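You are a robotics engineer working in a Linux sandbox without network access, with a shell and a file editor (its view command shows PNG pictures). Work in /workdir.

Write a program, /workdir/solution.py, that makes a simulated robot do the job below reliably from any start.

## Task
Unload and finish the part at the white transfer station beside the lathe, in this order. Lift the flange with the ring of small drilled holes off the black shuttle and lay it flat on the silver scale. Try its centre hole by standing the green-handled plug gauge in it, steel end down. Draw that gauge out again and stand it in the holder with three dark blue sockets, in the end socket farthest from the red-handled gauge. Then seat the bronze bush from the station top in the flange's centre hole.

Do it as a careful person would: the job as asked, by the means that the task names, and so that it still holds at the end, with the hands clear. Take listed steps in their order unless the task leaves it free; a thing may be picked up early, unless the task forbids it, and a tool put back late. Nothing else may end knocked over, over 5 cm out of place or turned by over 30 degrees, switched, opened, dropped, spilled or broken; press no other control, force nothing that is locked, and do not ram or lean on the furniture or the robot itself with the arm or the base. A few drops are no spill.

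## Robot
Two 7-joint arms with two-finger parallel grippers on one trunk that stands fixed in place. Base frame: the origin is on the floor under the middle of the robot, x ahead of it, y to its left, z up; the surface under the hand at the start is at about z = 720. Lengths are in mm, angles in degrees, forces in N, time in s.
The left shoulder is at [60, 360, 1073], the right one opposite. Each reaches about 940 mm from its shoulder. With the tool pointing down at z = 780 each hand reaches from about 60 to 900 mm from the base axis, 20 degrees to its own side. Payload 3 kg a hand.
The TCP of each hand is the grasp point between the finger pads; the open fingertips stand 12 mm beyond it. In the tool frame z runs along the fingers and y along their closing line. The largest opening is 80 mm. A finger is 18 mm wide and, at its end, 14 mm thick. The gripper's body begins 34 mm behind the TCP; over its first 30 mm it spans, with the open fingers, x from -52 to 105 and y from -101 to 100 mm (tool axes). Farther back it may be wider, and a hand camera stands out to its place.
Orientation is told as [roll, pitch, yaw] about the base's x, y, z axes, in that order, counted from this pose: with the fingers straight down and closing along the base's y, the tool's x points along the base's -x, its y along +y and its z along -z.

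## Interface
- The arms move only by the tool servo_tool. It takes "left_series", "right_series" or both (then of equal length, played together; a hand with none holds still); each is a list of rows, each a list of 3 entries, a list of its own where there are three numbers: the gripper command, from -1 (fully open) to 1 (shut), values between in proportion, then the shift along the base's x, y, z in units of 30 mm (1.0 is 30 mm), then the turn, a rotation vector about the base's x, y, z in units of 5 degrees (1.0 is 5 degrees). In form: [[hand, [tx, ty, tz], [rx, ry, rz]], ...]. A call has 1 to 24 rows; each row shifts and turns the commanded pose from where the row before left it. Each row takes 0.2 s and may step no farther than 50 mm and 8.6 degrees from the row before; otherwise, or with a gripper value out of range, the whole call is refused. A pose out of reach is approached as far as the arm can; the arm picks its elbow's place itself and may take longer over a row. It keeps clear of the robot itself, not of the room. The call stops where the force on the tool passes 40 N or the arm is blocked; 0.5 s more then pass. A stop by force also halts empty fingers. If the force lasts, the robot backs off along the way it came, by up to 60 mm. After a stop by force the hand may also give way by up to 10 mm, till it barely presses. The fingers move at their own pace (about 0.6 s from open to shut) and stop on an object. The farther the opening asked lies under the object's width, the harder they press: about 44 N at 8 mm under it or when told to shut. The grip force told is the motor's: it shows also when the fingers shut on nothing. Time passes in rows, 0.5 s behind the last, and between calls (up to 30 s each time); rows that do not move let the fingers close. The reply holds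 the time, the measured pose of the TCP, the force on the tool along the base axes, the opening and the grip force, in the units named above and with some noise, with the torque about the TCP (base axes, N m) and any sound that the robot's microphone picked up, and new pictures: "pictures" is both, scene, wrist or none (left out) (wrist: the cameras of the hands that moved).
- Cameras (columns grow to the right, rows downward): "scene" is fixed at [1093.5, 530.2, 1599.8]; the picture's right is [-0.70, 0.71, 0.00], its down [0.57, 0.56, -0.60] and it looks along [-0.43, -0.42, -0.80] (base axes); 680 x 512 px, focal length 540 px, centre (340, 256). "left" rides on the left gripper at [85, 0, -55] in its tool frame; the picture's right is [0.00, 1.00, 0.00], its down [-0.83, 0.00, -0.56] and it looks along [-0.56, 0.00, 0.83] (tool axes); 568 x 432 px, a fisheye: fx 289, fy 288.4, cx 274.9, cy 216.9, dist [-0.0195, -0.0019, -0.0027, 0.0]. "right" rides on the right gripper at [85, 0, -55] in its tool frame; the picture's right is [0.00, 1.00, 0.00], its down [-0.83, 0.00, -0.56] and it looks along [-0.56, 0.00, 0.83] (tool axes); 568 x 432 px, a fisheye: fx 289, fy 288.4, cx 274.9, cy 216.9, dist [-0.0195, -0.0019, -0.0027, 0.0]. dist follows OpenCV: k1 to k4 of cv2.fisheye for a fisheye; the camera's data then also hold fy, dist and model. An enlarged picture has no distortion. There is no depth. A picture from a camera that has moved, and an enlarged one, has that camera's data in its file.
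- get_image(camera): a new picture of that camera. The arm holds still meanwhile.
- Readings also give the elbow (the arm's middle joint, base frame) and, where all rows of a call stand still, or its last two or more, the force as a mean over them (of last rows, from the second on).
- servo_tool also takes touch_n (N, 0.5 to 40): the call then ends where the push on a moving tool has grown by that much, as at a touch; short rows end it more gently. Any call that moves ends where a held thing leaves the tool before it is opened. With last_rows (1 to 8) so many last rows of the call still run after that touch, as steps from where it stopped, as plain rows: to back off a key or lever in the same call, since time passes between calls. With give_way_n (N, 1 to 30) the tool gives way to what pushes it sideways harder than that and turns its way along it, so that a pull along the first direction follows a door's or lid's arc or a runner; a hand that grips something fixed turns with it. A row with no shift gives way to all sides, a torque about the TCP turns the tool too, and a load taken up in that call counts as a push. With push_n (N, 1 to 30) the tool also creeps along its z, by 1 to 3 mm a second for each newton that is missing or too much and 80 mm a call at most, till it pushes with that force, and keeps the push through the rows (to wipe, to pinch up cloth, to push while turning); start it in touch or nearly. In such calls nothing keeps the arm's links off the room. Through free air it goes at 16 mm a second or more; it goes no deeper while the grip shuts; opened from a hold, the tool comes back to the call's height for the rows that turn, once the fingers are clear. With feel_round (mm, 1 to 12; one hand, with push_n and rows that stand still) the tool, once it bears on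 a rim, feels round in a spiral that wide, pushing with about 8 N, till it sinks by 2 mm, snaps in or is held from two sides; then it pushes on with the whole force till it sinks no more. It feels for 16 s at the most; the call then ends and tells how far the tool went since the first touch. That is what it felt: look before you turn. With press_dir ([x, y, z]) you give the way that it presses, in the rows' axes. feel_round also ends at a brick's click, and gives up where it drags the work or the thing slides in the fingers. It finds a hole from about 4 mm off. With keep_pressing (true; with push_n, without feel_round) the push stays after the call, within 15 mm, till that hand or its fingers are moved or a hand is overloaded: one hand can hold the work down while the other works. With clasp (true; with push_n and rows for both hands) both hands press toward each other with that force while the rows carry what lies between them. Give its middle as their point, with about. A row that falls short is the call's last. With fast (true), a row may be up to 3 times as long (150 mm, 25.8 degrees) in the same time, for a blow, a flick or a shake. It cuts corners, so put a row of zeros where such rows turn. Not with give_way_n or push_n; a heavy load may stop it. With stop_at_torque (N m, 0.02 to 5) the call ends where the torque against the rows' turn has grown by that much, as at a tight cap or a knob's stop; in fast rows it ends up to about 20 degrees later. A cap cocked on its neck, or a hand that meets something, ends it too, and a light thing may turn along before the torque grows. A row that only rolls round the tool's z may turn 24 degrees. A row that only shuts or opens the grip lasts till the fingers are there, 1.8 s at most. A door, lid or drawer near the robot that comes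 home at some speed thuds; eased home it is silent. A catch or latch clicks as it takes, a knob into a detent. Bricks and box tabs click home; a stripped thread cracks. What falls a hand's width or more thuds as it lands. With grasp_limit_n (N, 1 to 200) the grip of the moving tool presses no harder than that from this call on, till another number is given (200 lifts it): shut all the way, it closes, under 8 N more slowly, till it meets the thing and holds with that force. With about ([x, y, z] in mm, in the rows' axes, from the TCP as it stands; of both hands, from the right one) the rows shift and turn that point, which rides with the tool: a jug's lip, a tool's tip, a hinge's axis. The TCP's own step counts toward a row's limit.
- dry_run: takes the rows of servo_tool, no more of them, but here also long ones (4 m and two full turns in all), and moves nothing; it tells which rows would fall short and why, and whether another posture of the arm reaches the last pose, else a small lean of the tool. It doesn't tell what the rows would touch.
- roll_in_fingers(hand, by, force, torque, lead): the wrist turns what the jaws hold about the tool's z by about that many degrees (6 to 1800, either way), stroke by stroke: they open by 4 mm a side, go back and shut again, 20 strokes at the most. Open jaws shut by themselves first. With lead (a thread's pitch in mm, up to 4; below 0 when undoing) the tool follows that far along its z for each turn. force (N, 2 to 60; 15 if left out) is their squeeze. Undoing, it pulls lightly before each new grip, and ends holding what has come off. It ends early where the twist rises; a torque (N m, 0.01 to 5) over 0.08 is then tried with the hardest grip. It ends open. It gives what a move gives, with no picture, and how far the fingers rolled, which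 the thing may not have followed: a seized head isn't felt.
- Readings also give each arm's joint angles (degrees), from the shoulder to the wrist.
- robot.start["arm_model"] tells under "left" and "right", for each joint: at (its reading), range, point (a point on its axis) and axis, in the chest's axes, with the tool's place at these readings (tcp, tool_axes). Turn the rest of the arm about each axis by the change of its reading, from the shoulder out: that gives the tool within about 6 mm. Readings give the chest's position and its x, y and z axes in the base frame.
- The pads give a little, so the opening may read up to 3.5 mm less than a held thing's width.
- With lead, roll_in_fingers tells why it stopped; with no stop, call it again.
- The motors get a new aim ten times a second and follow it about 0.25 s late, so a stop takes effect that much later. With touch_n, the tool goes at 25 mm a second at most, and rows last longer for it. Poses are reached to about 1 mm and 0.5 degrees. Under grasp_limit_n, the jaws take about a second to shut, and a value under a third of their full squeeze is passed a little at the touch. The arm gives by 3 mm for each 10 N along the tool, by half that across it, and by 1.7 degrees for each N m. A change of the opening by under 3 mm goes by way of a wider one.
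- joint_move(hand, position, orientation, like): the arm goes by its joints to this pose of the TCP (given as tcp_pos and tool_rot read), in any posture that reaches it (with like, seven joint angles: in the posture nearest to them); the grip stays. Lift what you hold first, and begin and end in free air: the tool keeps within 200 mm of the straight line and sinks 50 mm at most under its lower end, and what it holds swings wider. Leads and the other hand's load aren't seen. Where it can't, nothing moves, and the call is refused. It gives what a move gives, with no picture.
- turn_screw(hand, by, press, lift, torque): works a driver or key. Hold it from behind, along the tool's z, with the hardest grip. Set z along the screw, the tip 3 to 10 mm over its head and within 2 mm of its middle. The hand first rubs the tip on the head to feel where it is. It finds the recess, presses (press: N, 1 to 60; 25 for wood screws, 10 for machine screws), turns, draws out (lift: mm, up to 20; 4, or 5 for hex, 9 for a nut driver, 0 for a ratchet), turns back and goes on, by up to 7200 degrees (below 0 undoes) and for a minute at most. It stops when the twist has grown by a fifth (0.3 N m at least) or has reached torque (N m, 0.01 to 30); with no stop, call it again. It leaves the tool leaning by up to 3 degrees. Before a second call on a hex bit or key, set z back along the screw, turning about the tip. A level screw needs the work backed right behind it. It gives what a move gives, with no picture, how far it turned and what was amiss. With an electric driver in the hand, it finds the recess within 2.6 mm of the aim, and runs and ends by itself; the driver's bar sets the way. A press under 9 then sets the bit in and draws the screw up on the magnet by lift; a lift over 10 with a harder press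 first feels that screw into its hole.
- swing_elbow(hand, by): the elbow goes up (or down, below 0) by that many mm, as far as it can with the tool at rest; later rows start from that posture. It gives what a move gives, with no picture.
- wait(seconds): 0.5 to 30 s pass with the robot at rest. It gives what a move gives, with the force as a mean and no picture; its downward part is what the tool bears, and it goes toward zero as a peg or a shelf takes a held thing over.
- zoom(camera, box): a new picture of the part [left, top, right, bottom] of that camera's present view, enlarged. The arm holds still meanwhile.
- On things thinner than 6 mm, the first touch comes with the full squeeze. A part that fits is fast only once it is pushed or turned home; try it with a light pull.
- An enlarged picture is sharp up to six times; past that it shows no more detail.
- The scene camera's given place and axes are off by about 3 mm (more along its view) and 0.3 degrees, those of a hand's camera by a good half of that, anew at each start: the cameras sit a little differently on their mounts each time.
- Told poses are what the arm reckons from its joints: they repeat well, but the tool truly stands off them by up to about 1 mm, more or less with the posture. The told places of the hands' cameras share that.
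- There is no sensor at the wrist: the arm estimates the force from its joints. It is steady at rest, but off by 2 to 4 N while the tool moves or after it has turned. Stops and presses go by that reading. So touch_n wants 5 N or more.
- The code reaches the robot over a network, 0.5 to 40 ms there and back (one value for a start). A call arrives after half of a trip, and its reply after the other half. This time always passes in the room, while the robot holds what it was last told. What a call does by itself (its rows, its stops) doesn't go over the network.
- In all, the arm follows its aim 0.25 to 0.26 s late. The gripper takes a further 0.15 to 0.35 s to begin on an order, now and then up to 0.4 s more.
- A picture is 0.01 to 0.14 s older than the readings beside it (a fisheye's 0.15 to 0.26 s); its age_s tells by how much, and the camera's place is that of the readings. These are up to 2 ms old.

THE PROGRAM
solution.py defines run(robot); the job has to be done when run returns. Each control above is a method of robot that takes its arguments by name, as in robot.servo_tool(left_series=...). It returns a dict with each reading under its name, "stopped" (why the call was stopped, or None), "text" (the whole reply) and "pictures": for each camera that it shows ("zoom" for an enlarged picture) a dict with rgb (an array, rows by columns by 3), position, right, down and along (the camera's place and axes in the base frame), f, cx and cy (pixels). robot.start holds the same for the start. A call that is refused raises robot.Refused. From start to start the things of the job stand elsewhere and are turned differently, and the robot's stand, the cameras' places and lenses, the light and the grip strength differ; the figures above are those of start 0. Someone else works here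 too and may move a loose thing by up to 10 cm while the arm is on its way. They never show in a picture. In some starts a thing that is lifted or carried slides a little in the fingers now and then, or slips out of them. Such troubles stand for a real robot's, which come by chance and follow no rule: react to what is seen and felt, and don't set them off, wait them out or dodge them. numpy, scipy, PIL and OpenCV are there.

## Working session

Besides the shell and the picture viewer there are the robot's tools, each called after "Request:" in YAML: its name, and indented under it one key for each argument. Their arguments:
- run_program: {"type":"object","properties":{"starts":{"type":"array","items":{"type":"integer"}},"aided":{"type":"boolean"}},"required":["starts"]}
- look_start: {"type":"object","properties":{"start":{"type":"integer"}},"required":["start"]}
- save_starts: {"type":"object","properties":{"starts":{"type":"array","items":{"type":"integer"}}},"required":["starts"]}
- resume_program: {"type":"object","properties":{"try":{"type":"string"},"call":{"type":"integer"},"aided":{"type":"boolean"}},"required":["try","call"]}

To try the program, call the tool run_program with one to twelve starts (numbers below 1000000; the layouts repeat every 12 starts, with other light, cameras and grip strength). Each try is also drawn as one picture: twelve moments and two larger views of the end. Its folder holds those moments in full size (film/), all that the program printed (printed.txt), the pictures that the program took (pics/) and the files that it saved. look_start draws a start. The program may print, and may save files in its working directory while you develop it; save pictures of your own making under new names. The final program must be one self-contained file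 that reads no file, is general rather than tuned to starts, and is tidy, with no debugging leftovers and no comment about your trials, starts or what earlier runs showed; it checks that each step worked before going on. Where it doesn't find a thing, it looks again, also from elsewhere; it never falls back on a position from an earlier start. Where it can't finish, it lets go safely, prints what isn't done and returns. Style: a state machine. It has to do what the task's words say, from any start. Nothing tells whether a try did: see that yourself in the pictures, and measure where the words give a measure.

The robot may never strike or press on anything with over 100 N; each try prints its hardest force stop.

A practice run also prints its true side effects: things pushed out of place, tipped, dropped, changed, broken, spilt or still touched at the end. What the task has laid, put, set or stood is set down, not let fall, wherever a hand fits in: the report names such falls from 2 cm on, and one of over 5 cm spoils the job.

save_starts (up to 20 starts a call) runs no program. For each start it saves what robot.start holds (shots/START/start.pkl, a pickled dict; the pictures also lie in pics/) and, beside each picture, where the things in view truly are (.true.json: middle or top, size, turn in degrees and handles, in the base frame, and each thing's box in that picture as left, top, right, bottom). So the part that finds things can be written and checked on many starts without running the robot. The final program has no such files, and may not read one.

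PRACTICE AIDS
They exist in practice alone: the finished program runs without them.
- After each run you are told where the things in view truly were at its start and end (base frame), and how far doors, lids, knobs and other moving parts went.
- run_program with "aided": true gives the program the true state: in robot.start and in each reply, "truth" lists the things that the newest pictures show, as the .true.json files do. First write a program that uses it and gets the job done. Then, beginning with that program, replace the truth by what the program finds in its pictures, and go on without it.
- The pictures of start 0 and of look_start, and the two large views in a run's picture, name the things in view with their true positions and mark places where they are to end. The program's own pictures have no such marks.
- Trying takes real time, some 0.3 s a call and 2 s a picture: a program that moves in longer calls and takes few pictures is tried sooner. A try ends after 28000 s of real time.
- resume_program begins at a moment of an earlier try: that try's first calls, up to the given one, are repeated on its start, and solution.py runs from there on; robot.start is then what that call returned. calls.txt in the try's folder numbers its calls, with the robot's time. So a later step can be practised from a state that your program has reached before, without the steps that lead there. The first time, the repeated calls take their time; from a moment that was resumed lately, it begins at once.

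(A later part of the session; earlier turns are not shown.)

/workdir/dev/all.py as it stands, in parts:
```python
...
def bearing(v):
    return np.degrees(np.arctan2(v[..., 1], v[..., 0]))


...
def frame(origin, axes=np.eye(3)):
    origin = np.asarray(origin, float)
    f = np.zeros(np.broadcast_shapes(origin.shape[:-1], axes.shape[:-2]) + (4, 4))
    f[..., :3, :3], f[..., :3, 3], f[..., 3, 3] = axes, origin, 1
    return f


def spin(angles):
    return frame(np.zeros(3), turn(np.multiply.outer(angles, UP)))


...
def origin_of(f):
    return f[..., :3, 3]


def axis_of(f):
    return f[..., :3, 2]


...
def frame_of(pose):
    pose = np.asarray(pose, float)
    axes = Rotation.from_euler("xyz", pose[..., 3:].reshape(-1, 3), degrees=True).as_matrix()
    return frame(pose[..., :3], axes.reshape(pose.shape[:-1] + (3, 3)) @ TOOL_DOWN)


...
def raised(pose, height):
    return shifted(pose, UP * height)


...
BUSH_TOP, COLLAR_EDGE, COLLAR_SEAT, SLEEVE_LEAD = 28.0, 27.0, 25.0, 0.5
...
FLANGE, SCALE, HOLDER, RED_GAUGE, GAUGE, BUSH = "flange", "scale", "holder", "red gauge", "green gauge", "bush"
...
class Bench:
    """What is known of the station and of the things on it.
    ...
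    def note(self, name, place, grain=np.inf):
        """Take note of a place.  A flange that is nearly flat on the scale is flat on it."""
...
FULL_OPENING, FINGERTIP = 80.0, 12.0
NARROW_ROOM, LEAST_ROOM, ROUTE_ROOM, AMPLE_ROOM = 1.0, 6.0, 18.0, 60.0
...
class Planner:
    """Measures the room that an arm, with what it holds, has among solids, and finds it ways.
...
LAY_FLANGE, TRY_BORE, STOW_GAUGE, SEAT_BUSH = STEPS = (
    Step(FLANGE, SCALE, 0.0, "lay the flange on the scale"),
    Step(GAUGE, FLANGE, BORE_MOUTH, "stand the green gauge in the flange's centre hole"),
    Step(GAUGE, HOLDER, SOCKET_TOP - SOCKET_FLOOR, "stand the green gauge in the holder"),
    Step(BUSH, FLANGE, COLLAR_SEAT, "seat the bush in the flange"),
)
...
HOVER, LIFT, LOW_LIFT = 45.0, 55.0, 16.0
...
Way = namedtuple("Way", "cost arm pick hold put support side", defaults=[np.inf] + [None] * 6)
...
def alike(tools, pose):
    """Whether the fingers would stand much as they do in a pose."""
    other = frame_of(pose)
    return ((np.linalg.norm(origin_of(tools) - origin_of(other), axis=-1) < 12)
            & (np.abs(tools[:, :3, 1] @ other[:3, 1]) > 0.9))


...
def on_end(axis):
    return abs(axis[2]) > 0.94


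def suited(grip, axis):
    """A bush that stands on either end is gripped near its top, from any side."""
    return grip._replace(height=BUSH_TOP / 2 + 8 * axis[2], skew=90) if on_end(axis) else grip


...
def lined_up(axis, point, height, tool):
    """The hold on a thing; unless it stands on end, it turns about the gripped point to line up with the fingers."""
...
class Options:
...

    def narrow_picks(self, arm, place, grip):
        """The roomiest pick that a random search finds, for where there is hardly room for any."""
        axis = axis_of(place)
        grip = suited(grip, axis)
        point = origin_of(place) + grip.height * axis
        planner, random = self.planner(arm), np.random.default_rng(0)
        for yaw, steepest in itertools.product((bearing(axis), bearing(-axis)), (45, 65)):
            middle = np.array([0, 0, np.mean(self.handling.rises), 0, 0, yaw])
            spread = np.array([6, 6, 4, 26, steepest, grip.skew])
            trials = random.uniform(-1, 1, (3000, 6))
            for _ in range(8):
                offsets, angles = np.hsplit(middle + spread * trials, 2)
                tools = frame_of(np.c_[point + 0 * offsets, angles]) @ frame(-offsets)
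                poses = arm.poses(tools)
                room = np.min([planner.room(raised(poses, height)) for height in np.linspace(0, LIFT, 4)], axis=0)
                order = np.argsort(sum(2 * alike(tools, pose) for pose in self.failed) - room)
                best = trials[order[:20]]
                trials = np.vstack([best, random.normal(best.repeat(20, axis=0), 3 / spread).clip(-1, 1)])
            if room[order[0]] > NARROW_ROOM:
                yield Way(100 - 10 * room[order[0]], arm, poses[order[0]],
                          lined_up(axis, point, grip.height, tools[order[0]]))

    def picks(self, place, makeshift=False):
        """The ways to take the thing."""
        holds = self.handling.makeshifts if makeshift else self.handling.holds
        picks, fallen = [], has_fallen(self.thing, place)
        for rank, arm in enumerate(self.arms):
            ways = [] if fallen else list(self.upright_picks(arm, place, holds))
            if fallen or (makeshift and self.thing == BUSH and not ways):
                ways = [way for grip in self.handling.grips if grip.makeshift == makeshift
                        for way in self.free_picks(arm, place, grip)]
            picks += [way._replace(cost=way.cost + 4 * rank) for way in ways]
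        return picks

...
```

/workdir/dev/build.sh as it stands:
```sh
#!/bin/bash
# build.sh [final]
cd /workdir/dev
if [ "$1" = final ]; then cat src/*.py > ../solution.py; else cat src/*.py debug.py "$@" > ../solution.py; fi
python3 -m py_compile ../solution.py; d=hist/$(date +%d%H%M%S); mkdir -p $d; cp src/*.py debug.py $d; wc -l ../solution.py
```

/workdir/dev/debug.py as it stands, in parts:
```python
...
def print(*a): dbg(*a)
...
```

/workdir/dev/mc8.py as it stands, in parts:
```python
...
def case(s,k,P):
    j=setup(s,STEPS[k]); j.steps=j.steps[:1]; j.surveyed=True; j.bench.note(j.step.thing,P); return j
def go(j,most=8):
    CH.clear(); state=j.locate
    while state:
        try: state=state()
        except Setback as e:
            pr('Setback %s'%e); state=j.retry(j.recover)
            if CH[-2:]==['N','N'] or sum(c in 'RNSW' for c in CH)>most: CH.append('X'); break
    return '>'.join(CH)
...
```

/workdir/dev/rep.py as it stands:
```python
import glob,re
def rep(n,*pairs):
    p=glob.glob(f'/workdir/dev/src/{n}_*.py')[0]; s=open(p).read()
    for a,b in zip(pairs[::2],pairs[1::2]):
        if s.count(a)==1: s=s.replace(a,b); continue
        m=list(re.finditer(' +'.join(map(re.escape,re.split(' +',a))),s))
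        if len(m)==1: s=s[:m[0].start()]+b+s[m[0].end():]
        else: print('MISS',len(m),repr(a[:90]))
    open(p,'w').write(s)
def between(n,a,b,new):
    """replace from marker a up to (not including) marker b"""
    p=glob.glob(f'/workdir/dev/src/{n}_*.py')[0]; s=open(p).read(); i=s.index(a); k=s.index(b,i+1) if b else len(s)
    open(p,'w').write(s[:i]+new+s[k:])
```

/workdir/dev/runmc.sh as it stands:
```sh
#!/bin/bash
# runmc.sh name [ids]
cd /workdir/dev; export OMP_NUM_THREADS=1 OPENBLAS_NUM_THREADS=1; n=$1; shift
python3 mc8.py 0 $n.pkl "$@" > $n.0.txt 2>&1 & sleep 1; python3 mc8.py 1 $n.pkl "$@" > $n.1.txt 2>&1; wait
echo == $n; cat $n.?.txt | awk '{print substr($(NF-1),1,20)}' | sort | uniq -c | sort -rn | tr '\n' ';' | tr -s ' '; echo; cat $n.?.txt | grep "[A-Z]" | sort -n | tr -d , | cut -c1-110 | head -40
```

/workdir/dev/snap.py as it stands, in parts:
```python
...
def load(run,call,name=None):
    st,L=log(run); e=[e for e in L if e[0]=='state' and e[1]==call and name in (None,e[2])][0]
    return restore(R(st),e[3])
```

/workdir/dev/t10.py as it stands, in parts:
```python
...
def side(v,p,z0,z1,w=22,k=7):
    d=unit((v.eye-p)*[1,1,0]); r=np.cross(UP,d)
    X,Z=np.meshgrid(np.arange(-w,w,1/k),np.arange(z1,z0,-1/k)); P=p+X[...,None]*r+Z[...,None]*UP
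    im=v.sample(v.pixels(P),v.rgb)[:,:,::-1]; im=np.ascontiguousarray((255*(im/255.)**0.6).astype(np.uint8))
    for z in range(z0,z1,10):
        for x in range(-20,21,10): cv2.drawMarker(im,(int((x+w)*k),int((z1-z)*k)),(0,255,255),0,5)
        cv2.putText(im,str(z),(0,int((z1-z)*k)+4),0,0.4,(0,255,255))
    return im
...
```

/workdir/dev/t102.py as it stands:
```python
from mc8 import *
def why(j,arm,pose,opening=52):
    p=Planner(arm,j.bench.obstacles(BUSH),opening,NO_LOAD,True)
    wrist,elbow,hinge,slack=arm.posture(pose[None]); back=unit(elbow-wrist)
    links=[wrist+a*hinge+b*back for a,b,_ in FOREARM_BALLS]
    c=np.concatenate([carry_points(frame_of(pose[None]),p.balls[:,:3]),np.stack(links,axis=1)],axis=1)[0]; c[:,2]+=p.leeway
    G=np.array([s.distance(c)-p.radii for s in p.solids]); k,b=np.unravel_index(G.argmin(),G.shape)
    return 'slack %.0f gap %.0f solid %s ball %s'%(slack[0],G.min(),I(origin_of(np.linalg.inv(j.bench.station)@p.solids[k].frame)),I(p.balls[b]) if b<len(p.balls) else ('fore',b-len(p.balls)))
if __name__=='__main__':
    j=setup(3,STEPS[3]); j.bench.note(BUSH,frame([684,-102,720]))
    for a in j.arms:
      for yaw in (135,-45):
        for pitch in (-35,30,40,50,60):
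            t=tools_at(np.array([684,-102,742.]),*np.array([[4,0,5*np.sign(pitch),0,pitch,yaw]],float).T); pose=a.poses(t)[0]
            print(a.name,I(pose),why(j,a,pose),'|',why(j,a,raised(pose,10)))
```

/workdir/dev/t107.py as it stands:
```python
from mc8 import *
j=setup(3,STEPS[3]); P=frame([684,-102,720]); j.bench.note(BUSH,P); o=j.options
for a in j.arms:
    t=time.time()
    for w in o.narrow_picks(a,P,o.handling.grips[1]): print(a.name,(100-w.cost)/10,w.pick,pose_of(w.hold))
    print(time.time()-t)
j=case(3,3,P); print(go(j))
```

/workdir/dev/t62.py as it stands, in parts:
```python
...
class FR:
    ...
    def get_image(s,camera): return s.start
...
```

```bash
cd /workdir/dev; cat /tmp/bash_jobs.1000/076feb2d20e8/stdout; cat m_a.txt m_b.txt | awk '$7<1' | sort -k6,6n -k4,4n | awk '{printf "%s | ", $0} NR%3==0{print ""}'
```

```text
real	9m15.779s
moved 105 of 600
  room< 1 old 39 new 12 old|new 12 axis 7 new|axis 7 all 7
  room< 3 old 46 new 27 old|new 27 axis 18 new|axis 18 all 18
fallen 65 of 360
  room< 1 old 11 new 10 old|new 10 axis 9 new|axis 9 all 9
  room< 3 old 21 new 14 old|new 14 axis 14 new|axis 12 all 12
1 73 11 -468 -243 0 -2.4 -0.3 -0.1 | 1 7 1 -466 -226 0 -6.0 -2.2 1.2 | 1 12 1 -465 -223 0 -5.3 -2.1 1.8 | 
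1 82 11 -455 -240 0 -4.7 -3.3 0.6 | 1 80 11 -444 -236 0 -1.5 1.2 1.5 | 0 52 6 -443 -226 0 0.9 4.0 4.1 | 
1 61 9 -442 -234 0 -0.2 2.8 2.9 | 1 79 11 -442 -232 0 -0.3 3.4 3.4 | 1 92 11 -438 -251 0 -2.5 1.0 4.8 | 
1 78 11 -436 -251 0 -2.4 1.4 4.9 | 1 58 9 -434 -248 0 -4.6 -0.7 2.2 | 1 64 9 -433 -243 0 -3.5 -1.3 -1.1 | 
1 83 11 -432 -253 0 -1.0 2.2 5.7 | 1 11 1 -431 -233 0 0.4 4.5 5.3 | 1 75 11 -429 -243 0 -3.3 -0.4 -0.3 | 
1 88 11 -426 -242 0 -1.9 1.0 1.2 | 0 18 2 -423 -226 0 -0.9 5.8 7.1 | 1 0 1 -418 -254 0 -3.0 -0.4 2.8 | 
1 5 1 -418 -238 0 -0.3 2.7 3.2 | 0 29 2 -414 -232 0 -0.4 5.6 6.7 | 1 14 1 -413 -249 0 -6.1 -3.2 -1.0 | 
0 32 2 -412 -226 0 0.8 7.7 8.6 | 0 19 2 -405 -243 0 -1.8 1.4 2.3 | 0 31 2 -401 -248 0 -1.1 2.9 3.3 | 
1 24 3 -401 -250 0 -0.9 3.6 3.9 | 1 9 1 -398 -246 0 0.8 5.5 7.3 | 0 33 2 -390 -254 0 -1.3 1.9 3.8 | 
0 47 6 -388 -252 0 -0.5 2.4 4.0 | 1 8 1 -388 -254 0 -0.7 3.1 3.6 | 1 62 9 -386 -247 0 0.3 5.2 8.7 | 
1 87 11 -383 -253 0 -2.1 1.9 3.2 | 0 46 6 -380 -258 0 -0.4 3.7 4.5 | 1 91 11 -378 -262 0 -0.3 5.2 5.2 | 
0 26 2 -374 -252 0 -3.1 1.9 2.9 | 0 51 6 -372 -254 0 -4.5 0.7 1.4 | 1 22 3 -372 -262 0 -3.3 2.3 4.3 | 
0 45 6 -369 -263 0 -3.4 1.1 2.9 | 0 43 6 -368 -255 0 -5.1 -0.6 0.3 | 0 30 2 -364 -250 0 -4.8 -2.6 -1.6 | 
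1 47 5 -418 -232 83 0.1 -0.5 3.1 | 1 94 11 -412 -252 83 -4.9 -4.1 0.8 | 1 49 5 -410 -241 83 -1.8 -0.9 -0.3 | 
1 45 5 -368 -265 83 -3.1 -2.8 0.6 | 0 5 0 -237 -323 83 -8.1 -6.3 -6.6 | 1 40 3 -224 -320 83 -1.6 -0.6 -1.4 | 
1 31 3 -217 -327 83 -6.2 -4.0 -4.0 | 0 65 8 -201 -279 83 0.6 1.0 1.0 | 0 11 0 -188 -291 83 -5.8 -4.5 -4.5 | 
0 12 0 -178 -306 83 -12.2 -12.2 -13.0 | 0 2 0 -170 -368 83 -58.0 -57.0 -57.0 | 
```

```bash
cd /workdir/dev; cat > p1.py <<'EOF'
from rep import *
between(70,'    def narrow_picks(','    def picks(','''    def narrow_picks(self, arm, place, grip):
        """The roomiest pick that a random search finds, for where there is hardly room for any.

        It tries where the gripped point lies between the pads, and how the hand is turned.
        """
        axis = axis_of(place)
        grip = suited(grip, axis, under_top=2.0)
        point = origin_of(place) + grip.height * axis
        heights = np.linspace(0, HOVER if self.thing == BUSH else LIFT, 4)
        planner, random = self.planner(arm), np.random.default_rng(len(self.failed))
        for yaw in bearing(axis), bearing(-axis):
            spread = np.array([6, 6, 8, 26, 54, grip.skew])
            middle = np.array([0, 0, max(*self.handling.rises, FINGERTIP - 3) - spread[2], 0, 12, yaw])
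            trials = random.uniform(-1, 1, (3000, 6))
            for _ in range(9):
                offsets, angles = np.hsplit(middle + spread * trials, 2)
                tools = frame_of(np.c_[point + 0 * offsets, angles]) @ frame(-offsets)
                poses = arm.poses(tools)
                room = np.min([planner.room(raised(poses, height)) for height in heights], axis=0)
                order = np.argsort(sum(2 * alike(tools, pose) for pose in self.failed) - room)
                best = trials[order[:20]]
                trials = np.vstack([best, random.normal(best.repeat(20, axis=0), 3 / spread).clip(-1, 1)])
            if room[order[0]] > NARROW_ROOM:
                yield Way(100 - 10 * room[order[0]], arm, poses[order[0]],
                          lined_up(axis, point, grip.height, tools[order[0]]))

''')
rep(70,'''def suited(grip, axis):
    """A bush that stands on either end is gripped near its top, from any side."""
    return grip._replace(height=BUSH_TOP / 2 + 8 * axis[2], skew=90) if on_end(axis) else grip
''','''def suited(grip, axis, under_top=6.0):
    """A bush that stands on either end is gripped near its top, from any side."""
    height = BUSH_TOP / 2 + (BUSH_TOP / 2 - under_top) * axis[2]
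    return grip._replace(height=height, skew=90) if on_end(axis) else grip
''')
EOF
python3 p1.py; python3 t107.py
cp m_a.txt h_a.txt; cp m_b.txt h_b.txt
cat > t112.py <<'EOF'
import numpy as np,pickle
D=np.vstack([np.loadtxt(f) for f in ('h_a.txt','h_b.txt')]); H=[pickle.load(open('hard%d.pkl'%k,'rb')) for k in (0,1)]
out=[H[int(r[0])][int(r[1])] for r in D if r[6]<3 and max(r[6],r[7])>1]
pickle.dump(out,open('tight.pkl','wb')); print(len(out))
EOF
python3 t112.py; timeout 540 bash runmc.sh tight
```

```text
2.907565116882324
right 2.747811591920538 [ 682. -109.  756.  -22.   65.  -86.] [  6.  -4.  36. -22.  65. -20.]
right 3.024276165112383 [ 683. -109.  756.  -26.   64.  -90.] [  6.  -4.  36. -26.  64. -23.]
2.951308250427246
11>ok
42
== tight
 21 11>ok; 11 0>ok; 5 85>11>ok; 2 85>22>ok; 1 R>R>R>R>R>R>R>R>R>X; 1 85>0>0>ok; 1 22>ok;
0 0 3 [-432 -259 14] 0 R>R>R>R>R>R>R>R>R>X 137
```

```bash
cd /workdir/dev; cat > t113.py <<'EOF'
from t102 import *
j=case(*pickle.load(open('tight.pkl','rb'))[0])
r0=Planner.route
def route(s,a,b):
    r=r0(s,a,b); print(s.build.name,I(a),I(b),s.room(np.array([a,b])),r and len(r),j.held,flush=True)
    if r is None: print(why(j,s.build,a),'|',why(j,s.build,b))
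    return r
Planner.route=route
print(go(j,2))
EOF
python3 t113.py
cat > x14.py <<'EOF'
import pickle,zlib,base64
st,L=pickle.load(open('/workdir/runs/064_start171/log.pkl','rb'))
open('/workdir/dev/resume.py','w').write('''
START=pickle.loads(zlib.decompress(base64.b64decode(%r)))
_run=run
class Shim:
    def __init__(s,r,start): s.r=r; s.start=start; s.Refused=r.Refused
    def __getattr__(s,k): return getattr(s.r,k)
def EXPERIMENT(j):
    j.steps=[SEAT_BUSH]; j.run()
def run(robot):
    row=[[-1,[0,0,0],[0,0,0]]]*5
    rep=robot.servo_tool(left_series=row,right_series=row)
    pics={c:robot.get_image(camera=c)['pictures'][c] for c in ('scene','left','right')}
    _run(Shim(robot,{**START,**rep,'pictures':pics}))
'''%base64.b64encode(zlib.compress(pickle.dumps({k:st[k] for k in ('arm_model','chest axes','chest position')}))))
EOF
python3 x14.py; cp resume.py fresh.py; bash build.sh fresh.py
```

```text
left [482, 281, 1105, 0, 0, 0] [548, 538, 1083, 0, 0, 0] [55. 52.] 2 None
right [582, -114, 1075, 0, 0, 0] [683, -106, 975, 0, 0, 169] [53. 48.] 2 None
right [683, -106, 975, 0, 0, 169] [690, -116, 793, -26, -28, 169] [48.  6.] 3 None
right [690, -116, 764, -26, -28, 169] [686, 12, 768, -23, -18, 2] [-3. 17.] None bush
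slack 56 gap 6 solid [-472, -244, 110] ball [-36, -8, -48, 18] | slack 42 gap 27 solid [-160, -91, -350] ball [6, 37, 9, 3]
right [690, -116, 764, -26, -28, 169] [635, 26, 768, -23, -18, -38] [-3. 17.] None bush
slack 56 gap 6 solid [-472, -244, 110] ball [-36, -8, -48, 18] | slack 38 gap 27 solid [-160, -91, -350] ball [6, 37, 9, 3]
right [690, -116, 764, -26, -28, 169] [614, 5, 768, -23, -18, -38] [-3. 17.] None bush
slack 56 gap 6 solid [-472, -244, 110] ball [-36, -8, -48, 18] | slack 40 gap 19 solid [-512, -101, 65] ball [9, -93, -42, 10]
R>R>R>X
2330 ../solution.py
```

```bash
cd /workdir/runs; sed -n 168,190p 065_start183/calls.txt | tr '\n' ';'
```

```text
168 308.7 s get_image;169 315.2 s servo_tool;170 315.2 s get_image;171 319.0 s servo_tool;172 319.0 s get_image;173 327.8 s servo_tool;174 327.9 s get_image;175 337.0 s servo_tool;176 337.0 s get_image;177 340.4 s servo_tool;178 340.4 s get_image;179 348.5 s servo_tool;180 348.5 s get_image;181 356.3 s servo_tool;182 356.3 s get_image;183 359.8 s servo_tool;184 359.8 s get_image;185 368.6 s servo_tool;186 368.6 s get_image;187 374.6 s servo_tool;188 374.6 s get_image;189 378.5 s servo_tool;190 378.5 s get_image;
```

Request:
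resume_program:
  try: "065_start183"
  call: 327

```text
start 183: the program ran to its end; ended at 908 s after 59 calls; force stops 0; side effects: none; picture: runs/066_start183/film.png
truly, at the start (base frame, mm): drilled flange middle [771.0, 346.0, 798.0], turned -45.0 degrees; parts scale middle [875.0, 97.0, 729.0], turned 8.0 degrees; green plug gauge middle [356.0, 23.0, 777.0], turned 120.0 degrees; drilled flange bore top [774.0, 343.0, 783.0], turned 11.0 degrees; left gauge socket top [480.0, -86.0, 728.0], turned -45.0 degrees; bronze bush middle [733.0, -176.0, 734.0], turned -73.0 degrees; red plug gauge middle [562.0, -168.0, 785.0], turned -46.0 degrees; gauge holder middle [521.0, -127.0, 736.0], turned -45.0 degrees; shuttle middle [770.0, 347.0, 757.0], slid to 0.0 (shut 0.0, open 340.0); parts scale tare button middle [942.0, 19.0, 739.0], slid to -0.0 (shut 0.0, open 2.0)
truly, at the end (base frame, mm): drilled flange middle [863.0, 104.0, 754.0], turned 74.0 degrees; parts scale middle [875.0, 97.0, 729.0], turned 8.0 degrees; green plug gauge middle [481.0, -85.0, 785.0], turned 25.0 degrees; drilled flange bore top [863.0, 104.0, 738.0], turned 129.0 degrees; left gauge socket top [480.0, -86.0, 728.0], turned -45.0 degrees; bronze bush middle [684.0, -102.0, 734.0], turned -67.0 degrees; shuttle middle [770.0, 347.0, 757.0], slid to 0.0 (shut 0.0, open 340.0)
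truly, parts that move: shuttle slides from 0 (shut) to 340 (open) mm: 0 at the start, 0 to 0 on the way, 0 at the end; parts scale tare button slides from 0 (shut) to 2 (open) mm: -0 at the start, -0 to -0 on the way, -0 at the end; shuttle valve turns from -40 (shut) to 40 (open) degrees: -40 at the start, -40 to -40 on the way, -40 at the end; station air cock turns from 0 (shut) to 90 (open) degrees: 90 at the start, 90 to 90 on the way, 90 at the end
cpu 12 {} ['The station was not found.', 'Not done: seat the bush in the flange.']
```

```bash
cd /workdir/dev; sed -n 75,292p src/40_bench.py
```

```text
    def obstacles(self, *without):
        rims = [FLANGE_RIM.within(self.places[FLANGE])] if FLANGE in self.places.keys() - without else []
        return self.fixed(STATION_FLOORS + KEEP_OUT) + self.solids(*without) + rims

    def holes(self):
        """The places where a plug can stand inside another thing."""
        holes = list(sockets(self.places[HOLDER])) if HOLDER in self.places else []
        return holes + ([self.places[FLANGE]] if FLANGE in self.places else [])

    def note(self, name, place, grain=np.inf):
        """Take note of a place.  A flange that is nearly flat on the scale is flat on it."""
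        gap = origin_of(place)[2] - STATION_TOP - SCALE_TOP
        if name == FLANGE and slant(axis_of(place)) < 4 and abs(gap) < 4:
            place = frame(origin_of(place) + BORE_MOUTH * (axis_of(place) - UP) - gap * UP)
        self.places[name], self.grains[name] = place, grain
        self.last_seen[name] = middle_of(name, place)
        self.missing.discard(name)

    def forget(self, name, point):
        self.places.pop(name, None)
        self.last_seen[name] = point
        self.missing.add(name)

    def over_station(self, point):
        x, y, _ = (point - origin_of(self.station)) @ self.station[:3, :3]
        return STATION_X[0] - 15 < x < STATION_X[1] + 15 and STATION_Y[0] - 15 < y < STATION_Y[1] + 25

    def find_station(self, views):
        """Look for the flange, and round it for the station's edges."""
        shape = MODELS[FLANGE].shape
        level = frame(UP * (STATION_TOP + SHUTTLE_PIN))
        for view in views:
            for guess in leaning(sweep(view, shape, level, (0, 1150), (-1100, 1100), [0], 6.0, 5)):
                flange = fit_shape([view], shape, guess, (12, 12, 0, 12, 12, 0), 18)
                if flange.score < FIND_SCORE:
                    continue
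                plane = frame([*origin_of(flange.frame)[:2], STATION_TOP])
                places = sweep(view, STATION, plane, (-15, 16), (-15, 16), np.arange(0, 360, 1.5), 5.0, 2)
                fit = best_fit(self.fit_station(views, place, STANDING) for place in places)
                if fit.score > KEEP_SCORE:
                    self.station = fit.frame
                    self.note(FLANGE, flange.frame)
                    return True
        return False

    def fit_station(self, views, guess, freedom, along=0, across=0):
        """The station has many like edges side by side, so it is tried at shifts along and across its rails."""
        views = [view.toward(origin_of(guess), 2000, self.things()) for view in views]
        shifts = lattice(range(-along, along + 1, 12), range(-across, across + 1, 12))
        return best_fit(fit_shape(views, STATION, guess @ shift, freedom, 12) for shift in frame(shifts))

    def measure(self, views, name, guess, reach, freedom=None):
        """Fit a thing near a guess; the score counts its paint too."""
        model = MODELS[name]
        middle, radius = bounds(name, guess)
        views = [view.toward(middle, radius, self.solids(name)) for view in views]
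        place, score = fit_shape(views, model.shape, guess, freedom or freedom_of(name, guess), reach)
        if model.paint is None:
            return Fit(place, score)
        view = views[0]
        spots = carry_points(place, model.spots)
        columns, rows = np.rint(view.pixels(spots[view.sees(spots)])).astype(int).T
        share = model.paint.shows(view.hsv[rows, columns]).sum() / max(len(rows), 1)
        if view.grain(middle) < 0.75:
            # Glare may wash the paint out; in a fine view the outline counts without it.
            return Fit(place, score * np.clip(share / 0.8, 0.56, 1.0))
        # A coarse view does not tell how far off a small thing is.
        found = middle_of(name, place)
        place = frame(view.at_height(view.pixels(found), middle[2]) - found) @ place
        return Fit(place, score * min(share / 0.8, 1.0))

    def exposure(self, view, name, place):
        """The share of a thing that the view would show."""
        view = view.toward(*bounds(name, place), self.solids(name))
        return view.sees(outline_points(name, place)).mean()

    def landings(self, view, name, place):
        """A place on the station top, and those along its line of sight that rest on other things."""
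        hull = carry_points(place, MODELS[name].hull)
        sight = view.eye - hull.mean(axis=0)
        shifts = np.outer(np.arange(3.0, 70.0, 2.0), sight / max(sight[2], 1.0))
        gaps = [solid.distance(hull + shifts[:, None]).min(axis=1)
                for solid in self.fixed(STATION_FLOORS) + self.solids(name)]
        free = np.min(gaps, axis=0) > -1.0
        return [place, *(frame(shifts[1:][free[1:] & ~free[:-1]]) @ place)]

    def patches(self, view, name, height):
        """Patches of a thing's paint over the station, as points at that height above it."""
        patches = [view.at_height(blob, STATION_TOP + height) for blob in blobs(view, MODELS[name].paint)]
        return [points for points in patches if self.over_station(points.mean(axis=0))]

    def scale_guesses(self, view, anywhere):
        """Near where it was, the scale may be half hidden; so more places are tried there."""
        guesses = list(itertools.islice((place for place in anywhere if self.plausible(view, SCALE, place)), 4))
        if SCALE in self.places:
            for yaws in np.arange(-14, 166, 4).reshape(5, -1):
                guesses += sweep(view, MODELS[SCALE].shape, self.places[SCALE], (-120, 120), (-120, 120), yaws, 3.5, 2)
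        return [place @ spin(flip) for place in guesses for flip in (0, 180)]

    def upright_guesses(self, view, name):
        def swept(height, yaws, cell, count):
            plane = self.station @ frame(UP * height)
            return sweep(view, MODELS[name].shape, plane, STATION_X, STATION_Y, yaws, cell, count)

        if name == FLANGE:
            return [place for height in (SHUTTLE_PIN, SCALE_TOP, 0) for place in swept(height, [0], 6.0, 2)]
        if name == SCALE:
            return self.scale_guesses(view, swept(0, np.arange(0, 360, 4), 3.5, 30))
        if name == HOLDER:
            return swept(0, np.arange(0, 180, 6), 3.0, 5)
        guesses = self.holes()
        if name == BUSH:
            return guesses + swept(0, [0], 2.0, 3)
        foot = SOCKET_FLOOR if name == RED_GAUGE else 0.0
        for height, sense in ((GAUGE_TOP, 1), (PLUG_TOP, -1)):
            for blob in blobs(view, MODELS[name].paint)[:8]:
                points = view.at_height(blob, STATION_TOP + foot + height)
                away = sense * apart(points, view.eye)
                end = points[away > away.max() - 2 * HANDLE_RADIUS].mean(axis=0)
                guesses.append(frame(end - UP * height))
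        return guesses

    def fallen_guesses(self, view, name, upright):
        if name == FLANGE:
            return [place for place in leaning(upright[:4]) if not is_level(place)]
        guesses = [place for place in upright if name == GAUGE and origin_of(place)[2] < STATION_TOP + 1]
        patches = [points for points in self.patches(view, name, PLUG_RADIUS)
                   if 12 < np.ptp(points, axis=0).max() < (135 if name == GAUGE else 70)]
        for points in patches[:3]:
            middle = points.mean(axis=0)
            if name == GAUGE:
                yaw = bearing(np.linalg.eigh(np.cov(points.T))[1][:, -1])
                guesses += [tipped(middle - UP * 3.5, (PLUG_TOP + GAUGE_TOP) / 2, yaw + flip, GAUGE_LIE)
                            for flip in (0, 180)]
            else:
                guesses += [tipped(middle + UP * 1.5, BUSH_TOP / 2, yaw, BUSH_LIE) for yaw in range(0, 360, 30)]
                guesses += [tipped(middle, BUSH_TOP / 2, 0, tilt) for tilt in (0, 180)]
        guesses = [place for guess in guesses if self.over_station(origin_of(guess))
                   for place in self.landings(view, name, guess)]
        if name == BUSH and FLANGE in self.places:
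            mouth = origin_of(self.places[FLANGE]) + UP * BORE_MOUTH
            guesses += [tipped(mouth + UP * 6, 8, yaw, tilt) for yaw in range(0, 360, 40) for tilt in (20, 42)]
        return guesses

    def plausible(self, view, name, place):
        """Whether a thing could be there: over the station, inside nothing else, and in sight."""
        if name == HOLDER and RED_GAUGE not in self.missing:
            # Two of its rings also fit one socket farther on; then the red gauge is not at an end.
            not_ends = carry_points(place, np.outer((-2, 0, 2), (SOCKET_PITCH, 0, 0)))
            if apart(not_ends, origin_of(self.places[RED_GAUGE])).min() < SOCKET_INNER:
                return False
        hull = carry_points(place, MODELS[name].hull)
        solids = self.fixed(STATION_SOLIDS)
        in_hole = any(apart(origin_of(hole), origin_of(place)) < 9 for hole in self.holes())
        if name in CARRIED and not (in_hole and slant(axis_of(place)) < 60):
            solids += self.fixed(STATION_FLOORS) + self.things(name, *self.missing)
        gaps = np.min([solid.distance(hull + 8 * UP) for solid in solids], axis=0)
        return (self.over_station(hull.mean(axis=0)) and np.mean(gaps < -2) < 0.06
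                and self.exposure(view, name, place) > (0.25 if name == SCALE else 0.45))

    def best_of(self, view, name, guesses):
        fits = [self.measure([view], name, guess, 18 if name == FLANGE else 7)
                for guess in guesses if self.plausible(view, name, guess)]
        fits = [self.measure([view], name, fit.frame, 4) for fit in fits if fit.score > FIND_SCORE / 2]
        return best_fit(fit for fit in fits if fit.score > FIND_SCORE and self.plausible(view, name, fit.frame))

    def discover(self, view, name):
        """Look for a thing anywhere on the station, first as it should stand, then as it may have fallen."""
        upright = self.upright_guesses(view, name)
        fit = self.best_of(view, name, upright)
        if name in CARRIED and fit.score < CLOSE_SCORE:
            fit = unless_outdone(fit, self.best_of(view, name, self.fallen_guesses(view, name, upright)), 0.1)
        return fit

    def track(self, views, name, place, reach=8, freedom=None):
        """Fit a thing where it should be, at those turns in which it looks much the same."""
        turns = {GAUGE: (0, 20, -20), SCALE: (0, 180)}.get(name, (0,))
        fit = best_fit(self.measure(views, name, place @ spin(angle), reach, freedom) for angle in turns)
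        return best_fit([fit, *(self.measure(views, name, guess, 2, freedom) for guess in (fit.frame, place))])

    def examine(self, view, name, place):
        """Fit a thing in a close view; where that goes poorly, try it aside, tilted, nearer and farther."""
        fit = self.track([view], name, place, 5)
        if fit.score > CLOSE_SCORE or name not in CARRIED:
            return fit
        beside = best_fit(self.track([view], name, aside @ place, 5) for aside in frame(4 * heading(QUARTERS)))
        fit = unless_outdone(fit, beside, 0.05)
        sight = unit(middle_of(name, fit.frame) - view.eye)
        loose = best_fit(self.track([view], name, frame(sight * shift) @ fit.frame, 5, LOOSE)
                         for shift in ((0,) if name == FLANGE else (0, -10, 10, -22, 22)))
        return unless_outdone(fit, loose, 0.2 if name == FLANGE else 0.1)

    def has_moved(self, view, name, place):
        """Whether a view that shows a thing at this place contradicts its known place."""
        known = self.places[name]
        middles = np.array([middle_of(name, known), middle_of(name, place)])
        return (np.linalg.norm(np.diff(view.pixels(middles), axis=0)) > 4 + 3 / view.grain(middles[0])
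                or (axis_of(known) @ axis_of(place) < 0.9 and view.grain(middles[0]) < 1.3))

    def review(self, view, names):
        """Bring the things' places up to date with a view."""
        for name in names:
            lost = name in self.missing
            fit = NO_FIT
            if name in self.places and self.exposure(view, name, self.places[name]) > (0.4 if lost else 0.6):
                fit = self.track([view], name, self.places[name])
            elif not lost:
                continue
            if fit.score < SURE_SCORE:
                fit = unless_outdone(fit, self.discover(view, name), 0.05 if lost else 0.15)
            grain = view.grain(origin_of(fit.frame))
            if fit.score > (FIND_SCORE if lost else KEEP_SCORE):
                if lost or grain < self.grains[name] or self.has_moved(view, name, fit.frame):
                    self.note(name, fit.frame, grain)
            elif grain < 1.5:
                self.missing.add(name)
```

```bash
cd /workdir/dev; cat > x14.py <<'EOF'
import pickle,zlib,base64
st,L=pickle.load(open('/workdir/runs/064_start171/log.pkl','rb'))
b=[e for e in L if e[0]=='state'][-1][3][1]
open('/workdir/dev/fresh.py','w').write('''
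START,BENCH=pickle.loads(zlib.decompress(base64.b64decode(%r)))
_run=run
class Shim:
    def __init__(s,r,start): s.r=r; s.start=start; s.Refused=r.Refused
    def __getattr__(s,k): return getattr(s.r,k)
def _fs(self,views):
    self.station=BENCH['station']
    for n in (HOLDER,RED_GAUGE,GAUGE): self.note(n,BENCH['places'][n])
    self.note(SCALE,frame([875,97,720.])@spin(8)); self.note(FLANGE,frame([863,104,738.]))
    self.last_seen[BUSH]=np.array([684,-102,734.])
    return True
Bench.find_station=_fs
def EXPERIMENT(j):
    j.steps=[SEAT_BUSH]; j.run()
def run(robot):
    row=[[-1,[0,0,0],[0,0,0]]]*5
    rep=robot.servo_tool(left_series=row,right_series=row)
    pics={c:robot.get_image(camera=c)['pictures'][c] for c in ('scene','left','right')}
    _run(Shim(robot,{**START,**rep,'pictures':pics}))
'''%base64.b64encode(zlib.compress(pickle.dumps(({k:st[k] for k in ('arm_model','chest axes','chest position')},b)))))
EOF
python3 x14.py; bash build.sh fresh.py
```

```text
2337 ../solution.py
```

Request:
resume_program:
  try: "065_start183"
  call: 327

```text
start 183: the program ran to its end; ended at 1104 s after 154 calls; force stops 0; side effects: none; picture: runs/067_start183/film.png
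truly, at the start (base frame, mm): drilled flange middle [771.0, 346.0, 798.0], turned -45.0 degrees; parts scale middle [875.0, 97.0, 729.0], turned 8.0 degrees; green plug gauge middle [356.0, 23.0, 777.0], turned 120.0 degrees; drilled flange bore top [774.0, 343.0, 783.0], turned 11.0 degrees; left gauge socket top [480.0, -86.0, 728.0], turned -45.0 degrees; bronze bush middle [733.0, -176.0, 734.0], turned -73.0 degrees; red plug gauge middle [562.0, -168.0, 785.0], turned -46.0 degrees; gauge holder middle [521.0, -127.0, 736.0], turned -45.0 degrees; shuttle middle [770.0, 347.0, 757.0], slid to 0.0 (shut 0.0, open 340.0); parts scale tare button middle [942.0, 19.0, 739.0], slid to -0.0 (shut 0.0, open 2.0)
truly, at the end (base frame, mm): drilled flange middle [862.0, 99.0, 754.0], turned 75.0 degrees; parts scale middle [875.0, 97.0, 729.0], turned 8.0 degrees; green plug gauge middle [481.0, -85.0, 785.0], turned 25.0 degrees; drilled flange bore top [862.0, 99.0, 738.0], turned 130.0 degrees; left gauge socket top [480.0, -86.0, 728.0], turned -45.0 degrees; bronze bush middle [862.0, 99.0, 753.0], turned -139.0 degrees; shuttle middle [770.0, 347.0, 757.0], slid to 0.0 (shut 0.0, open 340.0)
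truly, parts that move: shuttle slides from 0 (shut) to 340 (open) mm: 0 at the start, 0 to 0 on the way, 0 at the end; parts scale tare button slides from 0 (shut) to 2 (open) mm: -0 at the start, -0 to -0 on the way, -0 at the end
cpu 53 {} ['The job is done.']
```

```bash
cd /workdir/dev; cut -c1-200 ../runs/067_start183/dbg.txt | head -70
```

```text
== #0 t=0 cpu=1 survey [bush -> flange] left at [ 548.3  537.9 1083.1   -0.4    0.    -0. ] w 80.0
    route left [660, 92, 975, 0, 0, -45] room 44 (0.0s)
    review #9: holder [ 523.2 -123.2  736.5] tilt 0.0 g1.5
    review #9: red gauge [ 563.4 -164.8  785.5] tilt 0.0 g1.5
    review #9: green gauge [483.2 -81.1 787.6] tilt 0.3 g1.4
    review #9: bush [ 684.4 -100.4  734. ] tilt 0.0 g1.4
== #9 t=841 cpu=8 locate [bush -> flange] left at [660.3  90.9 974.5   0.2   0.  -44.6] w 80.0
    way cost inf of 0 (0.0s)
    way cost inf of 0 (0.0s)
    way right hold [-4.2 36.  64.6] pick [683, -108, 756, -26, 65, -89] put [701, 14, 759, -18, 54, 113] None 0 cost 159 of 2 (0.5s)
    route left [549, 538, 1083, 0, 0, 0] room 44 (0.0s)
    route right [684, -100, 975, 0, 0, -74] room 32 (0.0s)
    way cost inf of 0 (0.0s)
    way cost inf of 0 (0.0s)
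    way right hold [-3.  35.8 63.9] pick [684, -108, 756, -25, 64, -89] put [700, 13, 759, -18, 54, 114] None 0 cost 150 of 2 (0.8s)
== #20 t=870 cpu=23 approach [bush -> flange] right at [ 685.2 -101.   975.2   -0.3    0.1  -74.4] w 80.0
    route right [700, -144, 923, -13, 52, -62] [684, -108, 801, -25, 64, -89] room -6 (0.4s)
    inspect #27 bush [ 684.8 -102.8  734. ] tilt 0.0 [1.0]
== #27 t=890 cpu=24 grip [bush -> flange] right at [ 684.8 -108.6  801.3  -24.6   63.7  -88.7] w 52.1
      #31 right touch_n=10.0 [ 684.8 -108.9  755.7  -24.7   64.2  -88.8] F [-0.3  1.6  1.7] w 52.1  
      #32 right grasp_limit_n=8.0 [ 684.8 -108.9  755.6  -24.8   64.2  -88.8] F [1.3 1.1 1. ] w 35.3  
== #32 t=900 cpu=24 lift [bush -> flange] right at [ 684.8 -108.9  755.6  -24.8   64.2  -88.8] w 35.3
    hold #36 [  5.7   1.5  35.8 -24.5  63.9 -22.3] bush [ 680.5 -103.8  749.3] tilt 0.3 [0.96, 0.99]
== #36 t=902 cpu=24 carry [bush -> flange] right at [ 684.2 -108.5  771.1  -24.8   64.2  -88.8] w 35.3
    way right hold [ 1.5 35.8 63.9] pick [684, -109, 772, -25, 64, -89] put [697, 10, 759, -18, 54, 104] None 0 cost 83 of 1 (0.7s)
    route right [659, -187, 883, -16, 53, -43] [671, -170, 1015, -24, 71, -107] [572, -58, 941, -14, 59, -40] [503, -8, 851, -25, 46, -33] [600, -39, 799, -19, 51, 81] [697, 10, 775, -18, 54, 104] roo
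    hold #44 [  5.8   1.1  35.8 -24.5  63.9 -22.3] bush [ 679.5 -108.5  755.8] tilt 0.2 [0.98, 1.0]
    way right hold [ 1.1 35.8 63.9] pick [683, -113, 778, -24, 63, -86] put [697, 10, 759, -18, 54, 104] None 0 cost 83 of 1 (0.5s)
    route right [678, -191, 832, -21, 59, -63] [671, -174, 1032, -24, 70, -105] [569, -37, 934, -13, 57, -33] [550, -27, 839, -27, 42, 9] [629, -33, 803, -18, 53, 81] [697, 10, 775, -18, 54, 104] room
== #53 t=954 cpu=47 align [bush -> flange] right at [697.   11.2 773.6 -17.5  53.6 103.8] w 35.3
    hold #56 [  6.8   1.8  35.8 -24.5  63.9 -22.3] bush [699.8   9.9 751. ] tilt 10.9 [0.95, 0.96]
== #58 t=957 cpu=47 lower [bush -> flange] right at [696.2  10.6 765.3 -17.6  53.6 103.8] w 35.3
      #59 right touch_n=10 [696.7  11.2 754.8 -17.9  53.7 103.5] F [-1.1 -0.4  6.9] w 35.3  
== #60 t=960 cpu=47 release [bush -> flange] right at [696.2  11.1 755.  -17.6  53.6 103.7] w 35.3
    review #63: bush [700.1   7.  734. ] tilt 0.0 g0.6
== #63 t=964 cpu=48 locate [bush -> flange] right at [696.2  10.5 800.4 -17.6  53.6 103.7] w 52.4
    way left hold [ 0. 17. 20.] pick [700, 7, 737, 0, 20, 55] put [863, 103, 756, 0, 20, -200] flange 1 cost 45 of 11 (0.1s)
    route right [696, 11, 1083, -18, 54, 104] [549, -538, 1083, 0, 0, 0] room 35 (0.0s)
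    route left [700, 7, 975, 0, 0, 0] room 47 (0.0s)
    way left hold [ 0. 17. 20.] pick [700, 7, 737, 0, 20, 55] put [863, 103, 756, 0, 20, -200] flange 1 cost 41 of 11 (0.1s)
== #76 t=986 cpu=49 approach [bush -> flange] left at [700.1   6.3 974.1   0.4  -0.1   0.1] w 80.0
    route left [767, 56, 894, -4, 14, 53] [700, 7, 782, 0, 20, 55] room 5 (0.2s)
    inspect #80 bush [699.9   7.  734. ] tilt 0.0 [0.98]
== #80 t=994 cpu=49 grip [bush -> flange] left at [700.    6.5 781.5   0.5  19.9  55.5] w 52.1
      #84 left touch_n=10.0 [699.9   7.4 736.9   0.1  20.2  55.4] F [-1.  -0.1  0.5] w 52.1  
      #85 left grasp_limit_n=8.0 [699.9   7.3 736.6   0.1  20.2  55.4] F [ 0.  -0.4  0.3] w 29.8  
== #85 t=1003 cpu=49 lift [bush -> flange] left at [699.9   7.3 736.6   0.1  20.2  55.4] w 29.8
    hold #89 [ 0.4  0.5 17.   0.  20.  -0. ] bush [699.7   6.4 749.6] tilt 0.2 [0.97, 0.97]
== #89 t=1006 cpu=49 carry [bush -> flange] left at [699.5   7.1 752.6   0.1  20.2  55.4] w 29.8
    way left hold [ 0.5 17.  20. ] pick [700, 7, 753, 0, 20, 55] put [862, 103, 756, 0, 20, -200] flange 1 cost 16 of 1 (0.0s)
    route left [750, 177, 850, 0, 0, -37] [804, 116, 809, 0, 0, -200] room 14 (0.3s)
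    hold #95 [ 0.5 -0.1 17.  -0.  20.   0. ] bush [721.8  56.2 770.5] tilt 19.9 [0.98, 0.98]
    way left hold [-0.1 17.  20. ] pick [721, 56, 774, 0, 0, 35] put [863, 104, 756, 0, 20, -200] flange 1 cost 15 of 1 (0.0s)
    route left [722, 56, 809, 0, 0, 35] [804, 116, 809, 0, 0, 35] [804, 116, 809, 0, 0, -200] room 20 (0.0s)
== #100 t=1030 cpu=51 shift_grip [bush -> flange] left at [ 862.7  104.2  796.3   -0.2   20.2 -200.1] w 29.8
    hold #103 [ 2.2  0.4 17.  -0.  20.   0. ] bush [864.9 104.  793.4] tilt 0.3 [0.96, 0.96]
    inspect #103 flange [864.5 103.9 754. ] tilt 0.0 [0.88]
      #107 left touch_n=10.0 [837.6 113.2 780.9  -0.1  20.4 159.9] F [-1.  -1.4  3.3] w 29.8  
== #112 t=1043 cpu=51 align [bush -> flange] left at [ 839.6  112.3  798.8   -0.2   20.3 -200.1] w 35.0
    hold #115 [ 0.8  0.2 28.6 -0.2 20.3 -0.1] bush [840.4 112.2 784.1] tilt 0.0 [0.95, 0.95]
    inspect #115 flange [864.5 103.9 754. ] tilt 0.0 [0.9]
    hold #120 [ 1.   0.3 28.6 -0.2 20.3 -0.1] bush [865.1 103.7 784.2] tilt 0.3 [0.95, 0.94]
    inspect #120 flange [864.5 103.8 754. ] tilt 0.0 [0.89]
== #122 t=1050 cpu=52 enter [bush -> flange] left at [ 863.3  103.8  798.8   -0.1   20.1 -200.1] w 35.0
== #128 t=1066 cpu=52 lower [bush -> flange] left at [ 862.7   99.1  787.3   -0.1   20.4 -200.3] w 35.0
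      #129 left touch_n=10 [862.8  99.3 778.3   0.   20.3 159.7] F [-0.4 -1.4  0.3] w 35.0 stopped in row 7 (left hand): the force on the tool changed by as much as was asked; the commanded pose now l
== #129 t=1068 cpu=52 release [bush -> flange] left at [ 862.8   99.3  778.3   -0.    20.3 -200.3] w 35.0
== #131 t=1071 cpu=52 press_home [bush -> flange] left at [ 862.7   99.1  779.6   -0.    20.3 -200.3] w 51.8
      #135 left touch_n=14 [860.6 100.7 781.3  -0.1  20.6 159.7] F [0.6 0.9 1.1] w 11.8 stopped in row 12 (left hand): the force on the tool changed by as much as was asked; the commanded pose now lie
      #136 left touch_n=20 [860.8 100.6 781.    0.   20.5 159.7] F [-5.3  1.6 12.5] w 11.8  
```

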